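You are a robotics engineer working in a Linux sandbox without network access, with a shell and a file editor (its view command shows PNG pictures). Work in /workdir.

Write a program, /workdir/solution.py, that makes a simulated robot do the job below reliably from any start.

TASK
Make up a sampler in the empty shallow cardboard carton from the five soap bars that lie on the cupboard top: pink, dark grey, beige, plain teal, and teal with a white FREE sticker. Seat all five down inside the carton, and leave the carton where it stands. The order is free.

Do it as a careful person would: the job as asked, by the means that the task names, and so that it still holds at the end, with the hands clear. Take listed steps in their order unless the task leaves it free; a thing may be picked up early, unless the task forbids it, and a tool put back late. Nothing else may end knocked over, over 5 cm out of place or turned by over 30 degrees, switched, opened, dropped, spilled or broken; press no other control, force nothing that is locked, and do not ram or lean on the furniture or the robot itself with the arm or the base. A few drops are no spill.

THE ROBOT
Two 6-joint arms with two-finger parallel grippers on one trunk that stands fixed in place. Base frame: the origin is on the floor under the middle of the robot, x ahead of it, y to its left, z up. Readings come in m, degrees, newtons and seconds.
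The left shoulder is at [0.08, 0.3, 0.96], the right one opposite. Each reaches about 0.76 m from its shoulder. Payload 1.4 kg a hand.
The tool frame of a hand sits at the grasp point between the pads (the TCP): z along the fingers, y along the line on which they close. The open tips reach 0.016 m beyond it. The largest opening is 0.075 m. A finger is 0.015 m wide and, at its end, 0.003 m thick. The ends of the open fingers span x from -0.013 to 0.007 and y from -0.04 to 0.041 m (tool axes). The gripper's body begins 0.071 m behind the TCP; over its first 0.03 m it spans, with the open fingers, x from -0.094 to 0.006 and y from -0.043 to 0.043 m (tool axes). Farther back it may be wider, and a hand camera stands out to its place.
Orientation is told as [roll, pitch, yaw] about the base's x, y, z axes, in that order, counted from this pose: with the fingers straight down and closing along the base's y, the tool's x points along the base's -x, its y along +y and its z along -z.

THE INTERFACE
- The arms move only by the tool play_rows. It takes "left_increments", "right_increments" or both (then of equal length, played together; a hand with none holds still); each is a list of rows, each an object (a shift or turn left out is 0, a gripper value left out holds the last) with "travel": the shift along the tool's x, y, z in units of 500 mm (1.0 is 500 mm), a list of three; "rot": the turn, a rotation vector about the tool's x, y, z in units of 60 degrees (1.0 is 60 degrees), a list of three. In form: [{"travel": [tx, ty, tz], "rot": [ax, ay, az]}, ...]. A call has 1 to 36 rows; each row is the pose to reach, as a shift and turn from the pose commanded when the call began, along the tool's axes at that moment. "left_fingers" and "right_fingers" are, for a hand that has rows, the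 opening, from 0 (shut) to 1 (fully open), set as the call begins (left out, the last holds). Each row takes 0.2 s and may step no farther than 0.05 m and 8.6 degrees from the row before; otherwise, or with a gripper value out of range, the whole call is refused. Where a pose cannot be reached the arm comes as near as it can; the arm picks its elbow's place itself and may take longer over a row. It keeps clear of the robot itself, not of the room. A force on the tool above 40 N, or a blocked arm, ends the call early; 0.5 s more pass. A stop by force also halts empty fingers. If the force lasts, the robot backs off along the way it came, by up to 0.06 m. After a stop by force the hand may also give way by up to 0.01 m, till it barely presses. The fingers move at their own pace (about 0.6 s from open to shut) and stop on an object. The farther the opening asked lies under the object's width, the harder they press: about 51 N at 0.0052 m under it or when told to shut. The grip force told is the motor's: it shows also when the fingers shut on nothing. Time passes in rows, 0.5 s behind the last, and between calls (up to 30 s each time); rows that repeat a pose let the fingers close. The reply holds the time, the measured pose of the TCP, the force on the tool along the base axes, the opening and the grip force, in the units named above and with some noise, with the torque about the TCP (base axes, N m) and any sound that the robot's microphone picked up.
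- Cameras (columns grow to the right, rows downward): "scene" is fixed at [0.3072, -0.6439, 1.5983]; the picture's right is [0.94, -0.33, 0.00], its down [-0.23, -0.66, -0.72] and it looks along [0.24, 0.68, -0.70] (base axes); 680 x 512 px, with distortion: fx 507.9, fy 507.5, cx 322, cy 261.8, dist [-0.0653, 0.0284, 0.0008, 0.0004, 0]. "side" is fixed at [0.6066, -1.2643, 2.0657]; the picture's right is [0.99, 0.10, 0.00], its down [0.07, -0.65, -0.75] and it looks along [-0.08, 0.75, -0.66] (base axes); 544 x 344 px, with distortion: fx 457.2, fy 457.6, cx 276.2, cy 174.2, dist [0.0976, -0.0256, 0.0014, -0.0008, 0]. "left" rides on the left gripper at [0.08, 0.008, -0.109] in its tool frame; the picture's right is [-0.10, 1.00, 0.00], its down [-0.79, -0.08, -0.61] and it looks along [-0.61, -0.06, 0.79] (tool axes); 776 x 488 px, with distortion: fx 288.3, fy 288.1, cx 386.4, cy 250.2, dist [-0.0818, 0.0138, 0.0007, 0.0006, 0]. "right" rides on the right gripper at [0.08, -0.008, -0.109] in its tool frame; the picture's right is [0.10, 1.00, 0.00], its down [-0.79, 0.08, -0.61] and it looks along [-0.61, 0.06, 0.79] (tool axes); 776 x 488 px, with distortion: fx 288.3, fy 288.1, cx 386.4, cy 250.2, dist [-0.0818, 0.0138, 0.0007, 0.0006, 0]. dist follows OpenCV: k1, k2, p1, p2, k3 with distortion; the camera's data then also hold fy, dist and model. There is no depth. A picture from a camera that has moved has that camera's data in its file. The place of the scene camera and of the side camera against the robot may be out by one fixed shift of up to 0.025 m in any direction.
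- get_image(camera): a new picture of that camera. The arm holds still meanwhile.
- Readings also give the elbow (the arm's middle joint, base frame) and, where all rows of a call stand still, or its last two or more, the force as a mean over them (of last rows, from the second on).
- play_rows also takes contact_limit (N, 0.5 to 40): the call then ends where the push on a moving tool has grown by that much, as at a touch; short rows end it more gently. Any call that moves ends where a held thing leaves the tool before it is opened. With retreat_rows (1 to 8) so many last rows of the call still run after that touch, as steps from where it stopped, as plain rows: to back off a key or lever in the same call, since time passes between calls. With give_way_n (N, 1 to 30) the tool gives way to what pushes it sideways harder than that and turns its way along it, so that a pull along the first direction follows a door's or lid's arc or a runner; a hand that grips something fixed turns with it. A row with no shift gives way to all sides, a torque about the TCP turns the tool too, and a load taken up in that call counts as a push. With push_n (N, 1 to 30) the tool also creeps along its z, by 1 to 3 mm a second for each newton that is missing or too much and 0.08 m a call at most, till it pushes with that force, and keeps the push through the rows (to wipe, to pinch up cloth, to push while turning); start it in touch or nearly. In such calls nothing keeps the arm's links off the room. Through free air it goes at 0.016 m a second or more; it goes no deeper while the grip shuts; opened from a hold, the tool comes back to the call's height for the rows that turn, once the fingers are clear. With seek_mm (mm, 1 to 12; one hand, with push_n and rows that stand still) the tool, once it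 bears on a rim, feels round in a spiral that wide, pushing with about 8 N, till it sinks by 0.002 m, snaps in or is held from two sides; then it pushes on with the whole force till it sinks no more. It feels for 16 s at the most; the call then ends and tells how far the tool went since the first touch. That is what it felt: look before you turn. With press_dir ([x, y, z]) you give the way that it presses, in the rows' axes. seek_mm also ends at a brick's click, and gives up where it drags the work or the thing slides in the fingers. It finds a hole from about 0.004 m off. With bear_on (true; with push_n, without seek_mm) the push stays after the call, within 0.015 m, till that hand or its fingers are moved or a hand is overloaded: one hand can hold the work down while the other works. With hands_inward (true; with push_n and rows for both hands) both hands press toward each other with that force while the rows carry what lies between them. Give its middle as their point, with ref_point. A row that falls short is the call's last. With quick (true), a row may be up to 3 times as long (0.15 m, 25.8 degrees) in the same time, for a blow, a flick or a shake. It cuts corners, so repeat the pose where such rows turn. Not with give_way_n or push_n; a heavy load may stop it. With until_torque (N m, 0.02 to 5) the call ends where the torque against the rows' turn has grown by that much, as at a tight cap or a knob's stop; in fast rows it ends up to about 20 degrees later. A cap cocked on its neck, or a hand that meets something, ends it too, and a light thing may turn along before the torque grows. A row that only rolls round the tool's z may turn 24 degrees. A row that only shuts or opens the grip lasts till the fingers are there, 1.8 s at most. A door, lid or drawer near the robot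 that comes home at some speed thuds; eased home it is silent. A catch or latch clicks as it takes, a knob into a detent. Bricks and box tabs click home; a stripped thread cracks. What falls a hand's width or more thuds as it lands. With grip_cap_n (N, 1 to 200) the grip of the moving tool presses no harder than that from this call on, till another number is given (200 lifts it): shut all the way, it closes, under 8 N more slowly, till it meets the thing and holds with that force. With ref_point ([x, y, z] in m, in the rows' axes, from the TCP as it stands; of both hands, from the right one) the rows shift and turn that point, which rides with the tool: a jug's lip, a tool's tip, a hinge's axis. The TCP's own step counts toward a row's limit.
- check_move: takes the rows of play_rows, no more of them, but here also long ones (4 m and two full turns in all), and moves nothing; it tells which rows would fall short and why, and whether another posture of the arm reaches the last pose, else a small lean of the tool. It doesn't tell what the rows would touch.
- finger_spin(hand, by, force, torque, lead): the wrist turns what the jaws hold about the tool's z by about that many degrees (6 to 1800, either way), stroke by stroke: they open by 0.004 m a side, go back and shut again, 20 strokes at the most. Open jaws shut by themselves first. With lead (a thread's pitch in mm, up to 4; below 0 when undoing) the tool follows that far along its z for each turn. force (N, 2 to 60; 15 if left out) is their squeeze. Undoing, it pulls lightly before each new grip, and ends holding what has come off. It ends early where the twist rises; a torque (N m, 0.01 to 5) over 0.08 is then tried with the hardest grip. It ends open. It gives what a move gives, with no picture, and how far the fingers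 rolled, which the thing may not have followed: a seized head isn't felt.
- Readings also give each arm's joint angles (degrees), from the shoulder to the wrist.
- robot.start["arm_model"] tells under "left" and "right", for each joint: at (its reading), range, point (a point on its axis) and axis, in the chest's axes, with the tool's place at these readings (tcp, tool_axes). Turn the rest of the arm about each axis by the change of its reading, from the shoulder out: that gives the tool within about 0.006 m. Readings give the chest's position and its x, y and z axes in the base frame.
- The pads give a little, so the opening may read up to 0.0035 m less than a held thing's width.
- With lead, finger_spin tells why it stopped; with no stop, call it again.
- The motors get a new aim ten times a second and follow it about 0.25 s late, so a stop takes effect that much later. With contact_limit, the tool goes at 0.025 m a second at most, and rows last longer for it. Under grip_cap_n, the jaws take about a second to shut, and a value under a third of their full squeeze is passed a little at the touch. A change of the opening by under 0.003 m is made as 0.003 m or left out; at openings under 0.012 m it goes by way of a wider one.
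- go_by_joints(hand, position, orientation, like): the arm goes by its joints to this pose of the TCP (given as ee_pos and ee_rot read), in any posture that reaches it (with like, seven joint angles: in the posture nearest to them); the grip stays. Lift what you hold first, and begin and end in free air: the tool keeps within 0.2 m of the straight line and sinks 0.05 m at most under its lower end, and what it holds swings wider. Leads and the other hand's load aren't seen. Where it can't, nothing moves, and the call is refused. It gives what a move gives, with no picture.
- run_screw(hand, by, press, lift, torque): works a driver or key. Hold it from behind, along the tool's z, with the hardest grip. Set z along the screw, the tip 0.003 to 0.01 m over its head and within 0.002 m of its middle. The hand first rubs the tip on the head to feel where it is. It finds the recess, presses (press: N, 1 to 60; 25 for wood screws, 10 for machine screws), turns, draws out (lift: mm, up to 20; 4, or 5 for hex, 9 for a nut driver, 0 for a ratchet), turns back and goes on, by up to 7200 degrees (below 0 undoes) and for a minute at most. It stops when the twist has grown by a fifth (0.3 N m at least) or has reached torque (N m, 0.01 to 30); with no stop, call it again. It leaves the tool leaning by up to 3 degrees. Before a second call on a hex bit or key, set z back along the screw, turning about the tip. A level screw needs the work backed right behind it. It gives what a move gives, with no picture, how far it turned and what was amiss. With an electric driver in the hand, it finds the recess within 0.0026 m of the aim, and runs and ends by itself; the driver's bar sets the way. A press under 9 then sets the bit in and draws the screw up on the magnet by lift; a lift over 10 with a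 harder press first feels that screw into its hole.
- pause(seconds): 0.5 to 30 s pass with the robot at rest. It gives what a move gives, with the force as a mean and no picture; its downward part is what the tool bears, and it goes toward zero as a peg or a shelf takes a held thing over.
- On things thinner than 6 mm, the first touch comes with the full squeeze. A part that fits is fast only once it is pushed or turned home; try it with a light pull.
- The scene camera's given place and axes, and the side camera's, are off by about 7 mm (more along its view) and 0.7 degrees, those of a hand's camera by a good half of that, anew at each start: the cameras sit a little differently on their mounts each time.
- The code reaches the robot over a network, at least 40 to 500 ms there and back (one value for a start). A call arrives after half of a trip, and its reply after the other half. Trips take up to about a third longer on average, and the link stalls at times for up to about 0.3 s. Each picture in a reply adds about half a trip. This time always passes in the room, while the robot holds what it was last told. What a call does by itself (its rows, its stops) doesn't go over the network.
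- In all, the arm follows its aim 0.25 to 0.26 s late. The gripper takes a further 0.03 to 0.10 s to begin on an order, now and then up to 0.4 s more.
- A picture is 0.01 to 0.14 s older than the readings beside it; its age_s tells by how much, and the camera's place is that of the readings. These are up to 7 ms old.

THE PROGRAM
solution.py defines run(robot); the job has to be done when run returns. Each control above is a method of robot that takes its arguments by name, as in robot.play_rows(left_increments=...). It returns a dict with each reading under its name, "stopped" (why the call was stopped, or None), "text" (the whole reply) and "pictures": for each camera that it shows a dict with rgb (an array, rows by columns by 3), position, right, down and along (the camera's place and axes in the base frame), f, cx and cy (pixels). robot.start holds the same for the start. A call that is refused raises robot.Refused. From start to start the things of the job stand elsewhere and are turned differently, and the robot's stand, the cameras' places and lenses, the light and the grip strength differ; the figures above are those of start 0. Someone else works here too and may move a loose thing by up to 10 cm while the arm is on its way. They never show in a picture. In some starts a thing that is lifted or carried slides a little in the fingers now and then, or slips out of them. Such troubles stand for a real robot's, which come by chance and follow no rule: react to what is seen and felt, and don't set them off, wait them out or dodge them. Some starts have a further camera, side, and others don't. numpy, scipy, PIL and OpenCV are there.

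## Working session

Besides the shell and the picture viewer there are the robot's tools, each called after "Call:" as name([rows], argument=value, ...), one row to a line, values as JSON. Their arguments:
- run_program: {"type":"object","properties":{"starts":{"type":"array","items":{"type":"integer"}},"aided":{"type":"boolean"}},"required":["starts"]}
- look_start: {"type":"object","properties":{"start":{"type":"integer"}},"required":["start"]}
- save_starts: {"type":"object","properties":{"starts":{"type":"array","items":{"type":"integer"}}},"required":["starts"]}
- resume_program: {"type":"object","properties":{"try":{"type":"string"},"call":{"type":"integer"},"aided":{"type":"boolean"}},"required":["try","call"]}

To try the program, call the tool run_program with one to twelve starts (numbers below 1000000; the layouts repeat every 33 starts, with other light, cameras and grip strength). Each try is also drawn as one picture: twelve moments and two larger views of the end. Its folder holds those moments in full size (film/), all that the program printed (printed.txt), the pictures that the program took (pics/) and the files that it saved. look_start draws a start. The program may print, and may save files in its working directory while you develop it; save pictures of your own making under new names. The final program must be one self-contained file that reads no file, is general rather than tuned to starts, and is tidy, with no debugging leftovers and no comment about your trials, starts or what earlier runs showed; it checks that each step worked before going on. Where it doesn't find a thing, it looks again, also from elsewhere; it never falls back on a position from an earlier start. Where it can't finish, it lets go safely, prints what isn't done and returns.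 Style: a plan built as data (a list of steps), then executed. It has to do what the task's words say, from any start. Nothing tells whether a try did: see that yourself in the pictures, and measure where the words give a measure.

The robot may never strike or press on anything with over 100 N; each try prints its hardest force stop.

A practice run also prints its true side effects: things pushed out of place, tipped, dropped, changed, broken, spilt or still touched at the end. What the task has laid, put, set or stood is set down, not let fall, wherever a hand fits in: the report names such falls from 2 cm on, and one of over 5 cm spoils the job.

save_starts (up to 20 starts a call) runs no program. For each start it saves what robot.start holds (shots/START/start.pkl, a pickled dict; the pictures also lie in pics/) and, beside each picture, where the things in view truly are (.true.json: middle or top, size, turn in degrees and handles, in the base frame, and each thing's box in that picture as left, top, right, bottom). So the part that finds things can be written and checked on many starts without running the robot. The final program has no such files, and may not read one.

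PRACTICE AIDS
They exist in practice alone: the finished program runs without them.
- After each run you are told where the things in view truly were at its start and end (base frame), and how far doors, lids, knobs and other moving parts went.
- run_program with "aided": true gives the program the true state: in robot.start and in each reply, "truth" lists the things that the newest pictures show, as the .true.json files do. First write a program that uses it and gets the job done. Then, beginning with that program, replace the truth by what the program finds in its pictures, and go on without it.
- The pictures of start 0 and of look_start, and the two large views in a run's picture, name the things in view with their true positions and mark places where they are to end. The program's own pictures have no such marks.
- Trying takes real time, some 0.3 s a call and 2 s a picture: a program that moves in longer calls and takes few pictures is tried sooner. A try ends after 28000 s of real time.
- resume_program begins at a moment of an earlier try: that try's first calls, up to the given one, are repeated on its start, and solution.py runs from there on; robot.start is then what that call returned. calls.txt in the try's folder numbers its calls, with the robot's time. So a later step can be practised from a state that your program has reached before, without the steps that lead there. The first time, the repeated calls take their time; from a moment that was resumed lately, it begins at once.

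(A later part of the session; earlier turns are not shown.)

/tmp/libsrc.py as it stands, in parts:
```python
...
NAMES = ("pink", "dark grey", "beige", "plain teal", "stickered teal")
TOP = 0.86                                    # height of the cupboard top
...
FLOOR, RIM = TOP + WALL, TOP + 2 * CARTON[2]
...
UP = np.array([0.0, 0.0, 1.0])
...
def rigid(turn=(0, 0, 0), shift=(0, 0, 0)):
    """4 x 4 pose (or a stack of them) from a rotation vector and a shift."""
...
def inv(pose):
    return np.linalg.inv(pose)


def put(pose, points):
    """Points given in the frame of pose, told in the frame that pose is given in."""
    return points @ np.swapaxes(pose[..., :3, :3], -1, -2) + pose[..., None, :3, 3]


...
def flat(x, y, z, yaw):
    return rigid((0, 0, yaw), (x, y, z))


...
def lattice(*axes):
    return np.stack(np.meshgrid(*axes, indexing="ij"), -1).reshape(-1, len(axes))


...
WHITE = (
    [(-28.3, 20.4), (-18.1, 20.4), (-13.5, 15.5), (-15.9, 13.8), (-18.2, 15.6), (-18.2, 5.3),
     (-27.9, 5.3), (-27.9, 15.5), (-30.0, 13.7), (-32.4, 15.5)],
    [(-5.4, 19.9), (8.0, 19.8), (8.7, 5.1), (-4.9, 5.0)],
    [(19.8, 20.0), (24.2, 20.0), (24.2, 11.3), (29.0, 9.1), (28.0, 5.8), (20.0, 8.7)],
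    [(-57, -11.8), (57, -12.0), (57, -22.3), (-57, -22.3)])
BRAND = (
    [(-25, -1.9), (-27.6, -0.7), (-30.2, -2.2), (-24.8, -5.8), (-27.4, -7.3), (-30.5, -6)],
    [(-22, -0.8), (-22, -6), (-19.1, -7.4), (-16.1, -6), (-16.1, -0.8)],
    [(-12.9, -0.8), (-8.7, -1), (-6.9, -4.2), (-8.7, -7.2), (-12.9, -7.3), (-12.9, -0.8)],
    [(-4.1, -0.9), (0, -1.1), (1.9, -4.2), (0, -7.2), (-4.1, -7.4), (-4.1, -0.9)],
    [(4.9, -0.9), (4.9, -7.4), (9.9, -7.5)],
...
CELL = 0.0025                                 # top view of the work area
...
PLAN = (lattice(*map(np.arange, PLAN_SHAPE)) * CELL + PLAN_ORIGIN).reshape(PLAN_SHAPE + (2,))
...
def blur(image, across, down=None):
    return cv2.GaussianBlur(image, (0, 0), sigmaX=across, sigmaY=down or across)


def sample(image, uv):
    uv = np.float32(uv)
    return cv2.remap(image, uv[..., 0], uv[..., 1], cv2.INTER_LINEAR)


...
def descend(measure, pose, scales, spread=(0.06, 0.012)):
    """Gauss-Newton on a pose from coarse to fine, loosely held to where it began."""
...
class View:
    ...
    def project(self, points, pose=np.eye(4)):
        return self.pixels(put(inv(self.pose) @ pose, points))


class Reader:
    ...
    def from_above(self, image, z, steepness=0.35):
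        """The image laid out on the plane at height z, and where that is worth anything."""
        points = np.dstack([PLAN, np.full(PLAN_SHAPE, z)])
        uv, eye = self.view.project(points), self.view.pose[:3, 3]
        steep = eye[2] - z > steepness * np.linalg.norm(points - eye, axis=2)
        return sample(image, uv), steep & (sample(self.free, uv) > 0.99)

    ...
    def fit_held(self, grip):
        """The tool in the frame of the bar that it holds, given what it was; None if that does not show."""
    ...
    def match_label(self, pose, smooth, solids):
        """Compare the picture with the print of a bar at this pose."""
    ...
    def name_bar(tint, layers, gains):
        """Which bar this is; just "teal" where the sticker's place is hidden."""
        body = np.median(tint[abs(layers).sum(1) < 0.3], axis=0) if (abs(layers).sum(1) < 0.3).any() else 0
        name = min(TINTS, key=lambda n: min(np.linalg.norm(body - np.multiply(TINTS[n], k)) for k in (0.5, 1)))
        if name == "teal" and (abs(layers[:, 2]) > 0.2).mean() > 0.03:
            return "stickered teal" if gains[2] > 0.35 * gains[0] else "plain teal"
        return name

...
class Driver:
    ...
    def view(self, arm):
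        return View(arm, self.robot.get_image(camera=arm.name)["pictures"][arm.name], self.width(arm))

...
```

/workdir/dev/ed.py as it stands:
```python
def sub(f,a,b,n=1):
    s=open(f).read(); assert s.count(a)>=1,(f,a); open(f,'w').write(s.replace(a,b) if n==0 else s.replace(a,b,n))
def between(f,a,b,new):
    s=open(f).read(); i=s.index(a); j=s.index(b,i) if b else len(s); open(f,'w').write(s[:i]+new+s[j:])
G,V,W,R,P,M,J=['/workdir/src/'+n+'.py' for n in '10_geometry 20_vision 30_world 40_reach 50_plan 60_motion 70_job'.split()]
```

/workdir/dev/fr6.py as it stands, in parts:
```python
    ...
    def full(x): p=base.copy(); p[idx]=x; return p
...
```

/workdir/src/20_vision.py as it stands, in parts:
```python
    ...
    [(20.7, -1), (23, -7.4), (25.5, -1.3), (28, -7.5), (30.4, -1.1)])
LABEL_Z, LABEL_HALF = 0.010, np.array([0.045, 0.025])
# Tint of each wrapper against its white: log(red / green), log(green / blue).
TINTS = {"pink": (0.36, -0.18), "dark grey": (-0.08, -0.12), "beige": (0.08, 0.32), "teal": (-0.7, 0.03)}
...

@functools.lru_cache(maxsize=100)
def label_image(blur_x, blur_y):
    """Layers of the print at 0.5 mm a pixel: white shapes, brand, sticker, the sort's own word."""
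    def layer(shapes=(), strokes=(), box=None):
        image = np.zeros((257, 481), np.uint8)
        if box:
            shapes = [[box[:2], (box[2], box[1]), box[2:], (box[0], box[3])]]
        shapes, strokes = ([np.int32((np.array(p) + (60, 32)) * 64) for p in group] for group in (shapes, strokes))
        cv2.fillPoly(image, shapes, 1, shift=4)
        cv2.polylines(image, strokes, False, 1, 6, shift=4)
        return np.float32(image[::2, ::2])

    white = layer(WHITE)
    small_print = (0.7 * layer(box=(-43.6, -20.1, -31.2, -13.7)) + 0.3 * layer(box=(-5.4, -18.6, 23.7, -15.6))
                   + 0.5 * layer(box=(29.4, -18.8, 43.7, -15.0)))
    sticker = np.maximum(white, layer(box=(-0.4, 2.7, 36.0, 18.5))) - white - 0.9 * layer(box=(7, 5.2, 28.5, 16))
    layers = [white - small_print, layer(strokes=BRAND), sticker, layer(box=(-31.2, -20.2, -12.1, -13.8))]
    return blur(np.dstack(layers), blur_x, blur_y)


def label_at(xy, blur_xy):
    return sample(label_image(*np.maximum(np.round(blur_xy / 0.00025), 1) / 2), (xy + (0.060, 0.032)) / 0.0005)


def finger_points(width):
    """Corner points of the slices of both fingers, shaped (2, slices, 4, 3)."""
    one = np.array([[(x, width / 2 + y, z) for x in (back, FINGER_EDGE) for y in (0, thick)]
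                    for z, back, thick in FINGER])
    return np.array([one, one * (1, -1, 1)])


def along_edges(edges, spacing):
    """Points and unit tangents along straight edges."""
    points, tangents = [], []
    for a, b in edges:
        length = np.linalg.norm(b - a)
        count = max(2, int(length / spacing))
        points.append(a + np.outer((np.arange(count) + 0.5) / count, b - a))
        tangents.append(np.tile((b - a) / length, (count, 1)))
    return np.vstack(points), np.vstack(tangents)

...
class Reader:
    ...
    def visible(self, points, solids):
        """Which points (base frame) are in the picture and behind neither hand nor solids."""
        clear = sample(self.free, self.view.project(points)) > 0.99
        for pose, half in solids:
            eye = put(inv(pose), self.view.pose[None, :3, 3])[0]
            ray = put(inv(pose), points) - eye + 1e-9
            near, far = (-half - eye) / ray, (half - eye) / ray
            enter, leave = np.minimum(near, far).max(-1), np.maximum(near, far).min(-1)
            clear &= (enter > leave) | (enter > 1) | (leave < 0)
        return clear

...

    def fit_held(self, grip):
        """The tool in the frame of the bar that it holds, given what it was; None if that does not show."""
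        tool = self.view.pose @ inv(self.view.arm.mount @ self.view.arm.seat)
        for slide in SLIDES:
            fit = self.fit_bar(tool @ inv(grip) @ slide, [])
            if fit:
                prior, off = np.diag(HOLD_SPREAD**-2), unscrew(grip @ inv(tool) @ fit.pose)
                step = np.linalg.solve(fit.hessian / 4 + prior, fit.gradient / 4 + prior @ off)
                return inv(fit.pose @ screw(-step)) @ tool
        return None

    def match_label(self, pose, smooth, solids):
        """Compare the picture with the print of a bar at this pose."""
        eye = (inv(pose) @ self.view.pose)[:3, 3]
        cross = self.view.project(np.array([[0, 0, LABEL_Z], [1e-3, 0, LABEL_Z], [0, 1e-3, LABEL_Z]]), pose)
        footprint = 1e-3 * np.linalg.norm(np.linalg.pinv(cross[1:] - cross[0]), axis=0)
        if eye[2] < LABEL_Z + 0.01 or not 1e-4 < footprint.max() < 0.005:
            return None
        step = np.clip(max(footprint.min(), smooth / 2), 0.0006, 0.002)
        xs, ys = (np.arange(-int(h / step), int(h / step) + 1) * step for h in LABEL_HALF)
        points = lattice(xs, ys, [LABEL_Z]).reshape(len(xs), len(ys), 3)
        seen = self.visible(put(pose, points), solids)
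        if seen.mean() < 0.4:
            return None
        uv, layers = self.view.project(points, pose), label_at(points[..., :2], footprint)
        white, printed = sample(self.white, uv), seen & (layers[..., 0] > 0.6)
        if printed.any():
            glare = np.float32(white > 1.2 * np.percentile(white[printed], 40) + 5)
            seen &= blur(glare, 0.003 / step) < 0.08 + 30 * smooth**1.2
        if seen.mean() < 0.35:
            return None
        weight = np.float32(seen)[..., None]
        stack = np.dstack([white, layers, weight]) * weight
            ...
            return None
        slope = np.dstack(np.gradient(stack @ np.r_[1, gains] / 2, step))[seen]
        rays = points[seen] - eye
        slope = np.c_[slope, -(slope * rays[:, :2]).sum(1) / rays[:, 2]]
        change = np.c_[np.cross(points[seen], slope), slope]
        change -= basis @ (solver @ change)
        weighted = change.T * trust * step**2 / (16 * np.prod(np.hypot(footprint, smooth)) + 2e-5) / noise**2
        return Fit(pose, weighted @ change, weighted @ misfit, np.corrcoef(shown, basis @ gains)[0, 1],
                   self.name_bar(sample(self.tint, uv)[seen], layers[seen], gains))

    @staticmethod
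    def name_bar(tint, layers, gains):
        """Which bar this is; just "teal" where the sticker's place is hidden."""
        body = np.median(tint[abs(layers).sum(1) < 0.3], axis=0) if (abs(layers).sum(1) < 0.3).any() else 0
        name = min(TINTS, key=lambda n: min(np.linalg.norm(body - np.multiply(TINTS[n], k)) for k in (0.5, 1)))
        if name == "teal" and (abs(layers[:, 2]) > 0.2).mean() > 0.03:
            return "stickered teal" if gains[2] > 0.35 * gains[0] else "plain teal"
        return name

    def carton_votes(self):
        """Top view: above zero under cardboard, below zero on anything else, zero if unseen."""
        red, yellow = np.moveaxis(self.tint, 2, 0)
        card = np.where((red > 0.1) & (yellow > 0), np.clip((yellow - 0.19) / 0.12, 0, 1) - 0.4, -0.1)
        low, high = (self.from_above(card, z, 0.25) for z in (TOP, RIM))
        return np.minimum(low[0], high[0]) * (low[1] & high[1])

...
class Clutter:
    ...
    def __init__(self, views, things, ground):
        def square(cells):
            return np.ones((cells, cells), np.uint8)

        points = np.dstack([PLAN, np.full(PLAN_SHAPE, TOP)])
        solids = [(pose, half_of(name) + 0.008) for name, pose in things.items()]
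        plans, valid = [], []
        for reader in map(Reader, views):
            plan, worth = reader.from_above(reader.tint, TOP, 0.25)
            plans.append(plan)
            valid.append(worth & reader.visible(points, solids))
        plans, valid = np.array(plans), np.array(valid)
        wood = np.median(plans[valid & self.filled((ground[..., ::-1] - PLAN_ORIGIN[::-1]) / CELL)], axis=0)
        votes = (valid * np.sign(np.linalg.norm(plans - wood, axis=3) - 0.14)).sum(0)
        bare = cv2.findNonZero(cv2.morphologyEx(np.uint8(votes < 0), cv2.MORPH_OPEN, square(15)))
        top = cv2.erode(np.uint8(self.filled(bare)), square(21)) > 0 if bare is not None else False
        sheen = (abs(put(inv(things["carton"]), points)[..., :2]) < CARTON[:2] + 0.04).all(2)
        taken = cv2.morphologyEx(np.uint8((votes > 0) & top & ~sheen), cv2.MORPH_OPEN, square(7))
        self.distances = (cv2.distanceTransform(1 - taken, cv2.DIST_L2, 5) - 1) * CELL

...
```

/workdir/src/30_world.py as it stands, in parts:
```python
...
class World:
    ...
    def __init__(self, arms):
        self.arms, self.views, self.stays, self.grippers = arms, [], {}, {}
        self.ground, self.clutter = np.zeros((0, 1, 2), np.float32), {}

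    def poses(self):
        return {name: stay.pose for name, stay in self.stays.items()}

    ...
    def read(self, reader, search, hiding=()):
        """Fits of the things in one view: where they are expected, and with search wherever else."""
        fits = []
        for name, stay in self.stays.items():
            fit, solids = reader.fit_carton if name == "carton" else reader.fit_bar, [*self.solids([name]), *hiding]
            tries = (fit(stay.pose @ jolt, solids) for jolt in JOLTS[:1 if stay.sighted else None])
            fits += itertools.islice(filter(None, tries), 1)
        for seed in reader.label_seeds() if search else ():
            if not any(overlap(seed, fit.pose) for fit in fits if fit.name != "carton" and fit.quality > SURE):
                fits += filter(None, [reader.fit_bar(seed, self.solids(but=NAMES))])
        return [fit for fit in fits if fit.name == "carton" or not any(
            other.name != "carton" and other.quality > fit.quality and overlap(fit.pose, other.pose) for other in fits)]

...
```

```bash
cd /workdir/runs; for r in 01[6-9]* 021*; do grep -E 'STEP|done|TROUBLE' $r/log.txt | grep -A1 -E 'STEP.* s:.*>T' | sed "s/^/$r /" | cut -c1-150; done; echo; for r in 01[89]* 021*; do grep -E 'STEP|done|TROUBLE' $r/log.txt | grep -A1 -E 'STEP.* s:.*>[01]' | grep -v '^--' | paste - - | sed "s/^/$r /" | cut -c1-170; done
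```

```text
016_start5 STEP #127 t=284 s:pla:L([32,27],[-89,5])>T(211,10,30)
016_start5   done False (215,18,-19|22) carton (624,77,889|87)
017_start0 STEP #293 t=667 s:pla:L([29,30],[-89,-1])>T(18,245,115)
017_start0   done False (5,250,-20|-76) carton (669,15,890|7)
017_start0 STEP #314 t=732 s:pla:L([-34,48],[-14,-88])>T(4,188,138)
017_start0   done False (15,200,-20|-39) carton (669,15,890|7)
017_start0 --
017_start0 STEP #409 t=889 s:sti:R([12,-40],[-47,76])>T(-66,-253,43)
017_start0   done False (-74,-258,-19|50) carton (669,16,890|7)
017_start16 STEP #498 t=1196 s:dar:R([-41,-42],[31,57])>T(-246,150,69)
017_start16   done False (-256,157,-19|-107) carton (636,35,889|133)
017_start16 --
017_start16 STEP #618 t=2117 s:pla:L([2,42],[61,-21])>T(21,-161,61)
017_start16   done False (32,-144,-20|60) carton (635,35,890|133)
017_start17 STEP #399 t=753 s:pla:L([-1,42],[-38,-11])>T(71,-253,174)
017_start17   done False (68,-257,-20|-0) carton (691,-78,889|159)
017_start3 STEP #267 t=551 s:pla:L([-26,53],[-19,-61])>T(63,164,115)
017_start3   done False (74,164,-20|-65) carton (628,-23,890|10)
017_start4 STEP #204 t=486 s:pla:L([28,32],[-89,-6])>T(29,-171,141)
017_start4   done False (42,-172,-19|119) carton (625,-67,890|164)
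017_start4 STEP #226 t=531 s:pla:L([22,36],[-38,11])>T(70,-171,135)
017_start4   done False (67,-166,-19|141) carton (625,-67,890|164)
017_start4 --
017_start4 STEP #310 t=673 s:bei:L([0,57],[-45,-77])>T(107,-250,131)
017_start4   done False (97,-267,-19|-50) carton (625,-68,890|164)
018_start16 STEP #274 t=502 s:dar:R([-54,-21],[11,27])>T(-243,188,69)
018_start16   done False (-248,191,-18|-109) carton (647,28,889|132)
018_start8 STEP #156 t=268 s:pla:L([31,-47],[0,29])>T(135,-151,42)
018_start8   TROUBLE #175 Outdated the plain teal bar did not slide w 0.0747
018_start9 STEP #155 t=366 s:pla:L([-32,48],[-11,-58])>T(246,126,97)
018_start9   done False (261,121,-22|-84) carton (567,-44,891|38)
019_start11 STEP #238 t=506 s:pla:L([-23,-44],[-77,45])>T(147,223,168)
019_start11   TROUBLE #262 Outdated the plain teal bar did not slide w 0.0749
019_start2 STEP #141 t=297 s:pla:L([26,-15],[-89,-6])>T(183,-140,127)
019_start2   done False (185,-159,-19|-58) carton (452,-32,890|90)
019_start49 STEP #312 t=736 s:dar:R([-54,-21],[11,27])>T(-258,188,69)
019_start49   TROUBLE #331 Outdated the dark grey bar did not slide w 0.0748
021_start13 STEP #199 t=525 s:pla:L([23,44],[-88,-14])>T(-22,-198,155)
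021_start13   done False (-30,-205,-20|159) carton (572,-0,890|160)
021_start14 STEP #148 t=354 s:pla:L([32,16],[-45,39])>T(183,-129,17)
021_start14   done False (176,-125,-19|15) carton (488,12,890|90)
021_start15 STEP #216 t=468 s:pla:L([5,-36],[-39,45])>T(-65,-219,30)
021_start15   done False (-69,-210,-20|26) carton (571,53,890|177)
021_start18 STEP #159 t=492 s:pla:R([18,-57],[-1,29])>T(98,-148,44)
021_start18   TROUBLE #181 Trouble the plain teal is not where it was w 0.0749
021_start18 --
021_start18 STEP #226 t=1692 s:pla:R([25,-52],[0,29])>T(119,-131,45)
021_start18   TROUBLE #230 Trouble the plain teal is not where it was w 0.0745
021_start19 STEP #213 t=654 s:dar:R([36,34],[-59,10])>T(-283,-104,13)
021_start19   done False (-292,-101,-19|-157) carton (426,-94,890|90)
021_start19 --
021_start19 STEP #267 t=761 s:pla:L([0,-50],[-47,36])>T(319,-234,119)
021_start19   done False (374,-259,-20|144) carton (426,-94,890|90)
021_start19 STEP #290 t=816 s:sti:R([-56,12],[59,-3])>T(-197,-42,82)
021_start19   done False (-198,-37,-18|-99) carton (426,-94,890|90)
021_start19 --
021_start19 STEP #340 t=913 s:pla:L([42,40],[-53,-72])>T(309,-199,134)
021_start19   done False (317,-198,-20|128) carton (426,-94,890|90)

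018_start16 STEP #69 t=169 s:pin:L([-16,26],[18,-35])>0(-4,0,95)	  done False (-2,-0,-15|84) carton (636,40,889|133)
018_start16 STEP #89 t=214 s:pin:L([-20,22],[23,-32])>0(-42,-0,92)	  done True (-42,1,-15|88) carton (636,39,889|133)
018_start16 STEP #109 t=249 s:pin:L([-21,21],[27,-28])>0(-81,-1,92)	  done False (-71,3,-15|85) carton (648,28,890|132)
018_start16 STEP #127 t=289 s:pin:L([-30,15],[15,-12])>0(-89,-4,91)	  done False (-89,0,-15|91) carton (648,27,889|132)
018_start16 STEP #173 t=384 s:bei:L([-20,22],[26,-29])>0(7,0,90)	  done True (6,-1,-14|-91) carton (647,28,889|132)
018_start16 STEP #192 t=403 s:bei:L([-20,22],[20,-22])>0(-23,-0,90)	  done True (-24,0,-14|-91) carton (647,28,889|132)
019_start49 STEP #62 t=180 s:pin:L([-20,22],[27,-29])>0(13,0,90)	  done False (15,2,-15|83) carton (635,39,889|133)
019_start49 STEP #84 t=230 s:pin:L([-20,23],[23,-32])>0(-24,2,90)	  done False (-27,5,-16|84) carton (635,39,889|133)
019_start49 STEP #102 t=289 s:pin:L([-25,19],[31,-24])>0(-66,-2,86)	  done False (-66,3,-15|85) carton (635,39,889|133)
019_start49 STEP #122 t=356 s:pin:L([-23,20],[12,-15])>0(-85,1,91)	  done True (-88,4,-15|89) carton (635,39,889|133)
019_start49 STEP #211 t=554 s:bei:L([-16,26],[18,-35])>0(8,0,95)	  done False (8,-5,-14|-90) carton (633,37,889|133)
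019_start49 STEP #231 t=597 s:bei:L([-20,22],[20,-22])>0(-22,-5,90)	  done True (-20,-4,-14|-91) carton (633,37,889|133)
021_start15 STEP #59 t=209 s:pin:L([-30,1],[39,-2])>0(1,-0,90)	  done False (1,3,-16|-95) carton (571,52,890|177)
021_start15 STEP #78 t=255 s:pin:L([-30,1],[39,-5])>0(-38,2,92)	  done False (-38,3,-16|-82) carton (571,52,890|177)
021_start15 STEP #97 t=297 s:pin:L([-30,0],[39,3])>0(-78,1,91)	  done False (-81,-4,-17|-76) carton (571,52,890|177)
021_start18 STEP #208 t=702 s:pin:R([1,-32],[9,28])>1(87,2,92)	  done False (105,-46,-14|-91 tilt5) carton (513,-21,889|87)
```

```bash
cd /workdir/runs; for r in 018_start8 019_start11 019_start49; do grep -B8 -A6 'did not slide' $r/log.txt | cut -c1-200; echo; done; sed -n '/STEP #267/,/STEP #290/p' 021_start19/log.txt | cut -c1-200
```

```text
  up w 0.0667 4,-1,-8 0,0,-1 
  look #156 c0.6 p+ wob 0.8
  done True (37,-4,6|-89) carton (493,-42,890|90)
STEP #156 t=268 s:pla:L([31,-47],[0,29])>T(135,-151,42)
  look #158 t1.8 c1.1 d1.1 p1.0 wob 1.6
  down #166 cost 2.8 lean 56 slack 0.13 0,0,0 0,0,2 1,0,0 0,-1,-2 0,-2,-7 0,-1,-6 F [ 3.7 -1.1 -0.5]
  up w 0.0000 -1,3,-11 0,2,-1 1,0,2 | stroke -1,-3,-3 0,0,3 0,0,3
  look #175 c1.3 p0.9 t+ d1.0 wob 1.0
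  TROUBLE #175 Outdated the plain teal bar did not slide w 0.0747
PLAN #177 1s c:pla:L(46,35)>1(-47,-7,90) 
STEP #177 t=294 c:pla:L(46,35)>1(-47,-7,90)
  look #180 t0.9 c1.5 p1.5 wob 1.1
  look #183 t0.8 c2.6 wob 1.3
  down #188 cost 1.3 lean 46 slack 0.19 -1,0,-10 2,0,12 -1,1,-2 -1,0,-3 2,-1,4 F [-8.9  1.8 -1. ]
  up w 0.0601 -6,2,-20 -1,2,-8 -1,0,2 

  up w 0.0666 6,4,9 -1,0,-4 
  look #238 c1.2 s+ wob 2.6
  done True (44,0,6|-165) carton (535,33,890|-1)
STEP #238 t=506 s:pla:L([-23,-44],[-77,45])>T(147,223,168)
  look #242 t1.5 c3.4 wob 1.0
  down #250 cost 1.7 lean 41 slack 0.09 -1,0,-1 -1,-1,-5 1,1,3 2,-1,3 1,0,1 -1,1,-5 F [-3.4  1.2 -0.7]
  up w 0.0000 -1,0,0 1,-1,0 0,1,-2 | stroke 1,-2,-2 -1,0,3 -1,-1,3 -1,1,-2 0,1,-1 1,0,0
  look #262 c2.4 s3.3 t+ wob 2.4
  TROUBLE #262 Outdated the plain teal bar did not slide w 0.0749
PLAN #264 1s c:pla:L(46,35)>1(-65,-7,90) 
STEP #264 t=539 c:pla:L(46,35)>1(-65,-7,90)
  look #267 t1.1 c1.6 wob 1.1
  look #271 t1.4 wob 1.1
  down #276 cost 0.9 lean 46 slack 0.07 2,0,3 0,0,-2 -1,-1,3 2,1,-2 -1,-1,-1 F [-4.1  0.8 -0.4]
  up w 0.0605 -8,1,-19 -3,1,1 

  look #312 c1.7 s1.8 t+ wob 2.2
  done False (-56,-2,5|62) carton (633,37,889|133)
PLAN #312 14s s:dar:R([-54,-21],[11,27])>T(-258,188,69) c:dar:R(46,35)>1(56,-7,90) 
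STEP #312 t=736 s:dar:R([-54,-21],[11,27])>T(-258,188,69)
  look #315 d0.6 c1.8 t1.0 wob 1.2
  down #322 cost 0.4 lean 25 slack 0.41 -1,1,-2 1,0,6 0,-1,-2 0,0,-4 -1,0,-1 F [-4.5  0.2 -1.7]
  up w 0.0000 0,2,-4 0,-1,1 0,0,1 | stroke -2,0,2 2,-1,2 0,-2,2
  look #331 d+ c2.7 t0.8 wob 1.6
  TROUBLE #331 Outdated the dark grey bar did not slide w 0.0748
PLAN #333 1s c:dar:R(46,35)>1(56,-7,90) 
STEP #333 t=773 c:dar:R(46,35)>1(56,-7,90)
  look #336 d2.1 wob 2.0
  look #340 d0.9 wob 1.1
  down #343 cost 0.4 lean 46 slack 0.92 0,0,0 0,1,1 -1,0,0 F [0.1 0.2 2.1]
  up w 0.0605 -7,0,-12 -1,1,1 

STEP #267 t=761 s:pla:L([0,-50],[-47,36])>T(319,-234,119)
  look #270 t1.0 wob 1.3
  down #279 cost 1.7 lean 44 slack 0.12 -1,2,-3 -1,-3,2 0,1,5 1,0,-4 -1,-1,-6 1,1,2 F [-0.9  0.1 -1.8]
  up w 0.0000 1,1,-1 0,-1,-1 -1,-1,0 | stroke 0,-2,3 -1,1,-1 1,0,1 -1,1,1 -1,1,-1
  look #290 t+ wob 0.9
  done False (374,-259,-20|144) carton (426,-94,890|90)
PLAN #290 23s s:sti:R([-56,12],[59,-3])>T(-197,-42,82) c:sti:R(0,0)>1(-62,-0,105) s:pla:L([42,40],[-53,-72])>T(309,-199,134) c:pla:L(46,0)>1(47,-0,0) 
STEP #290 t=816 s:sti:R([-56,12],[59,-3])>T(-197,-42,82)
```

```bash
cd /workdir/dev; cat > e1.py <<'E'
from ed import *
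# --- vision: shared occlusion test, two faces, seeds on any plane
between(V,'LABEL_Z, LABEL_HALF','# Tint of each','''# On the back: the bar code's patch, its bars, and lines of small print (left, bottom, right, top).
BAR_CODE = (-16.5, 2, 16.5, 25), (-14, 8.5, 14, 23)
BACK_PRINT = ((-37, 15, -27, 21), (-40, 7, -25, 12), (21, 17, 43, 21), (21, 11.5, 43, 15.5), (21, 6, 43, 10),
              (-39, -17, 39, -14), (-42, -21, 42, -18), (-34, -24.5, 34, -21.5))
FRONT, BACK = "front", "back"
LABEL_Z, LABEL_HALF = 0.010, np.array([0.045, 0.025])
''')
between(V,'@functools.lru_cache(maxsize=100)','def finger_points','''@functools.lru_cache(maxsize=100)
def label_image(face, blur_x, blur_y):
    """Layers of the print at 0.5 mm a pixel: white shapes, lettering, sticker, the sort's own word."""
    def layer(shapes=(), strokes=()):
        image = np.zeros((257, 481), np.uint8)
        shapes, strokes = ([np.int32((np.array(p) + (60, 32)) * 64) for p in group] for group in (shapes, strokes))
        cv2.fillPoly(image, shapes, 1, shift=4)
        cv2.polylines(image, strokes, False, 1, 6, shift=4)
        return np.float32(image[::2, ::2])

    def box(left, bottom, right, top):
        return layer([[(left, bottom), (right, bottom), (right, top), (left, top)]])

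    if face == BACK:
        word, *lines = (box(*line) for line in BACK_PRINT)
        layers = [box(*BAR_CODE[0]), sum(lines), box(*BAR_CODE[1]), word]
    else:
        white = layer(WHITE)
        small_print = (0.7 * box(-43.6, -20.1, -31.2, -13.7) + 0.3 * box(-5.4, -18.6, 23.7, -15.6)
                       + 0.5 * box(29.4, -18.8, 43.7, -15.0))
        sticker = np.maximum(white, box(-0.4, 2.7, 36.0, 18.5)) - white - 0.9 * box(7, 5.2, 28.5, 16)
        layers = [white - small_print, layer(strokes=BRAND), sticker, box(-31.2, -20.2, -12.1, -13.8)]
    return blur(np.dstack(layers), blur_x, blur_y)


def label_at(face, xy, blur_xy):
    image = label_image(face, *np.maximum(np.round(blur_xy / 0.00025), 1) / 2)
    return sample(image, (xy + (0.060, 0.032)) / 0.0005)


@functools.lru_cache(maxsize=None)
def label_patterns(face):
    """For every tenth degree: the yaw, the white print as a top view shows it, and the label's extent."""
    offsets, patterns = lattice(*[np.arange(-20, 21) * CELL] * 2).reshape(41, 41, 2), []
    for yaw in np.radians(np.arange(0, 360, 10)):
        xy = offsets @ flat(0, 0, 0, yaw)[:2, :2]
        window = np.float32((abs(xy) < LABEL_HALF - 0.002).all(2))
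        pattern = (label_at(face, xy, np.full(2, 0.0025)) - label_at(face, xy, np.full(2, 0.01)))[..., 0] * window
        patterns.append((yaw, pattern / np.linalg.norm(pattern), window))
    return patterns


def in_sight(eye, points, solids):
    """Which points no solid hides from the eye."""
    clear = np.ones(points.shape[:-1], bool)
    for pose, half in solids:
        origin = put(inv(pose), eye[None])[0]
        ray = put(inv(pose), points) - origin + 1e-9
        near, far = (-half - origin) / ray, (half - origin) / ray
        enter, leave = np.minimum(near, far).max(-1), np.maximum(near, far).min(-1)
        clear &= (enter > leave) | (enter > 1) | (leave < 0)
    return clear


''')
between(V,'        clear = sample(self.free, self.view.project(points)) > 0.99','    def fit_held','''        return (sample(self.free, self.view.project(points)) > 0.99) & in_sight(self.view.pose[:3, 3], points, solids)

    def laid_out(self, image, plane, grid=PLAN, steepness=0.35):
        """The image at the points of a grid in a plane, and where that is worth anything."""
        points, eye = np.dstack([grid, np.zeros(grid.shape[:2])]), (inv(plane) @ self.view.pose)[:3, 3]
        uv, steep = self.view.project(points, plane), eye[2] > steepness * np.linalg.norm(points - eye, axis=2)
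        return sample(image, uv), steep & (sample(self.free, uv) > 0.99)

    def label_seeds(self, face, plane, grid=PLAN):
        """Where the picture looks like a label in this plane: scores and poses of the bar, best first."""
        plan, valid = self.laid_out(self.white, plane, grid)
        weight = np.float32(valid)
        plan = (blur(plan * weight, 0.8) / (blur(weight, 0.8) + 1e-3)
                - blur(plan * weight, 4) / (blur(weight, 4) + 1e-3)) * weight
        left, top, width, height = cv2.boundingRect(np.uint8(valid))
        if min(width, height) < 20:
            return []
        plan, grid = (whole[top:top + height, left:left + width] for whole in (plan, grid))
        yaws, scores = zip(*[(yaw, cv2.filter2D(plan, -1, pattern) / np.sqrt(cv2.filter2D(plan**2 + 4, -1, window)))
                             for yaw, pattern, window in label_patterns(face)])
        best, which = np.max(scores, 0), np.argmax(scores, 0)
        peaks = map(tuple, np.argwhere((best == cv2.dilate(best, np.ones((9, 9)))) & (best > 0.42)))
        return [(best[at], plane @ flat(*grid[at], -LABEL_Z, yaws[which[at]]))
                for at in sorted(peaks, key=lambda at: -best[at])[:10]]

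    def fit_bar(self, face, pose, solids):
        fit = descend(lambda at, scale: self.match_label(face, at, scale / 1000, solids), pose,
                      (5, 5, 4, 3, 3, 2, 2, 1, 1, 0.5, 0.5, 0.5))
        return fit if fit and fit.quality > 0.8 else None

''')
sub(V,'def fit_held(self, grip):','def fit_held(self, face, grip):')
sub(V,'self.fit_bar(tool @ inv(grip) @ slide, [])','self.fit_bar(face, tool @ inv(grip) @ slide, [])')
sub(V,'def match_label(self, pose, smooth, solids):','def match_label(self, face, pose, smooth, solids):')
sub(V,'label_at(points[..., :2], footprint)','label_at(face, points[..., :2], footprint)')
sub(V,'self.name_bar(sample(self.tint, uv)[seen], layers[seen], gains))','self.name_bar(face, sample(self.tint, uv)[seen], layers[seen], gains))')
sub(V,'def name_bar(tint, layers, gains):','def name_bar(face, tint, layers, gains):')
sub(V,'if name == "teal" and (abs','if name == "teal" and face == FRONT and (abs')
sub(V,'(self.from_above(card, z, 0.25) for z in (TOP, RIM))','(self.laid_out(card, rigid(shift=z * UP), steepness=0.25) for z in (TOP, RIM))')
sub(V,'reader.from_above(reader.tint, TOP, 0.25)','reader.laid_out(reader.tint, rigid(shift=TOP * UP), steepness=0.25)')
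sub(W,'''            fit, solids = reader.fit_carton if name == "carton" else reader.fit_bar, [*self.solids([name]), *hiding]
''','''            fit = reader.fit_carton if name == "carton" else functools.partial(reader.fit_bar, self.faces[name])
            solids = [*self.solids([name]), *hiding]
''')
sub(W,'for seed in reader.label_seeds() if search else ():','for _, seed in reader.label_seeds(FRONT, rigid(shift=(TOP + 0.022) * UP)) if search else ():')
sub(W,'reader.fit_bar(seed, self.solids(but=NAMES))','reader.fit_bar(FRONT, seed, self.solids(but=NAMES))')
sub(W,'''        self.ground, self.clutter = np.zeros((0, 1, 2), np.float32), {}
''','''        self.ground, self.clutter = np.zeros((0, 1, 2), np.float32), {}
        self.faces = dict.fromkeys(NAMES, FRONT)                      # which face of each bar is up
        self.fallen = set()                                           # the bars that have slipped from a hand
''')
E
python3 e1.py; sed -n 1,40p t_view.py | cut -c1-200; python3 t18.py
```

```text
from lib import *
def overlay(v,poses,col=(0,255,0),im=None):
    im=(255*(v.rgb/255.)**.7).astype(np.uint8) if im is None else im
    for n,p in poses.items():
        half=CARTON if n=='carton' else BAR; E=corners(half)
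        for a,b in itertools.combinations(E,2):
            if (a!=b).sum()==1 and (n=='carton' or (a[2]>0 and b[2]>0)):
                P=a+np.outer(np.linspace(0,1,10),b-a)
                if put(inv(v.pose)@p,P)[:,2].min()>.02: cv2.polylines(im,[np.int32(v.project(P,p)*16)],False,col,1,cv2.LINE_AA,4)
    return im
def montage(ims,f,cols=3,w=520):
    ims=[cv2.resize(i,(w,int(w*i.shape[0]/i.shape[1])),interpolation=cv2.INTER_AREA) for i in ims]
    while len(ims)%cols: ims.append(ims[0]*0)
    cv2.imwrite(f,np.vstack([np.hstack(ims[i:i+cols]) for i in range(0,len(ims),cols)])[:,:,::-1])
import json,glob
def pics_of(run):
    out=[]
    for f in sorted(glob.glob(f'/workdir/runs/{run}/pics/*.png'),key=lambda f:int(f.split('/')[-1].split('_')[0])):
        n=f.split('/')[-1][:-4]; cam=n.split('_')[1]
        if cam in('left','right'):
            p=json.load(open(f[:-4]+'.json')); p['rgb']=cv2.imread(f)[:,:,::-1].copy(); out.append((n,cam,p))
    return out
```

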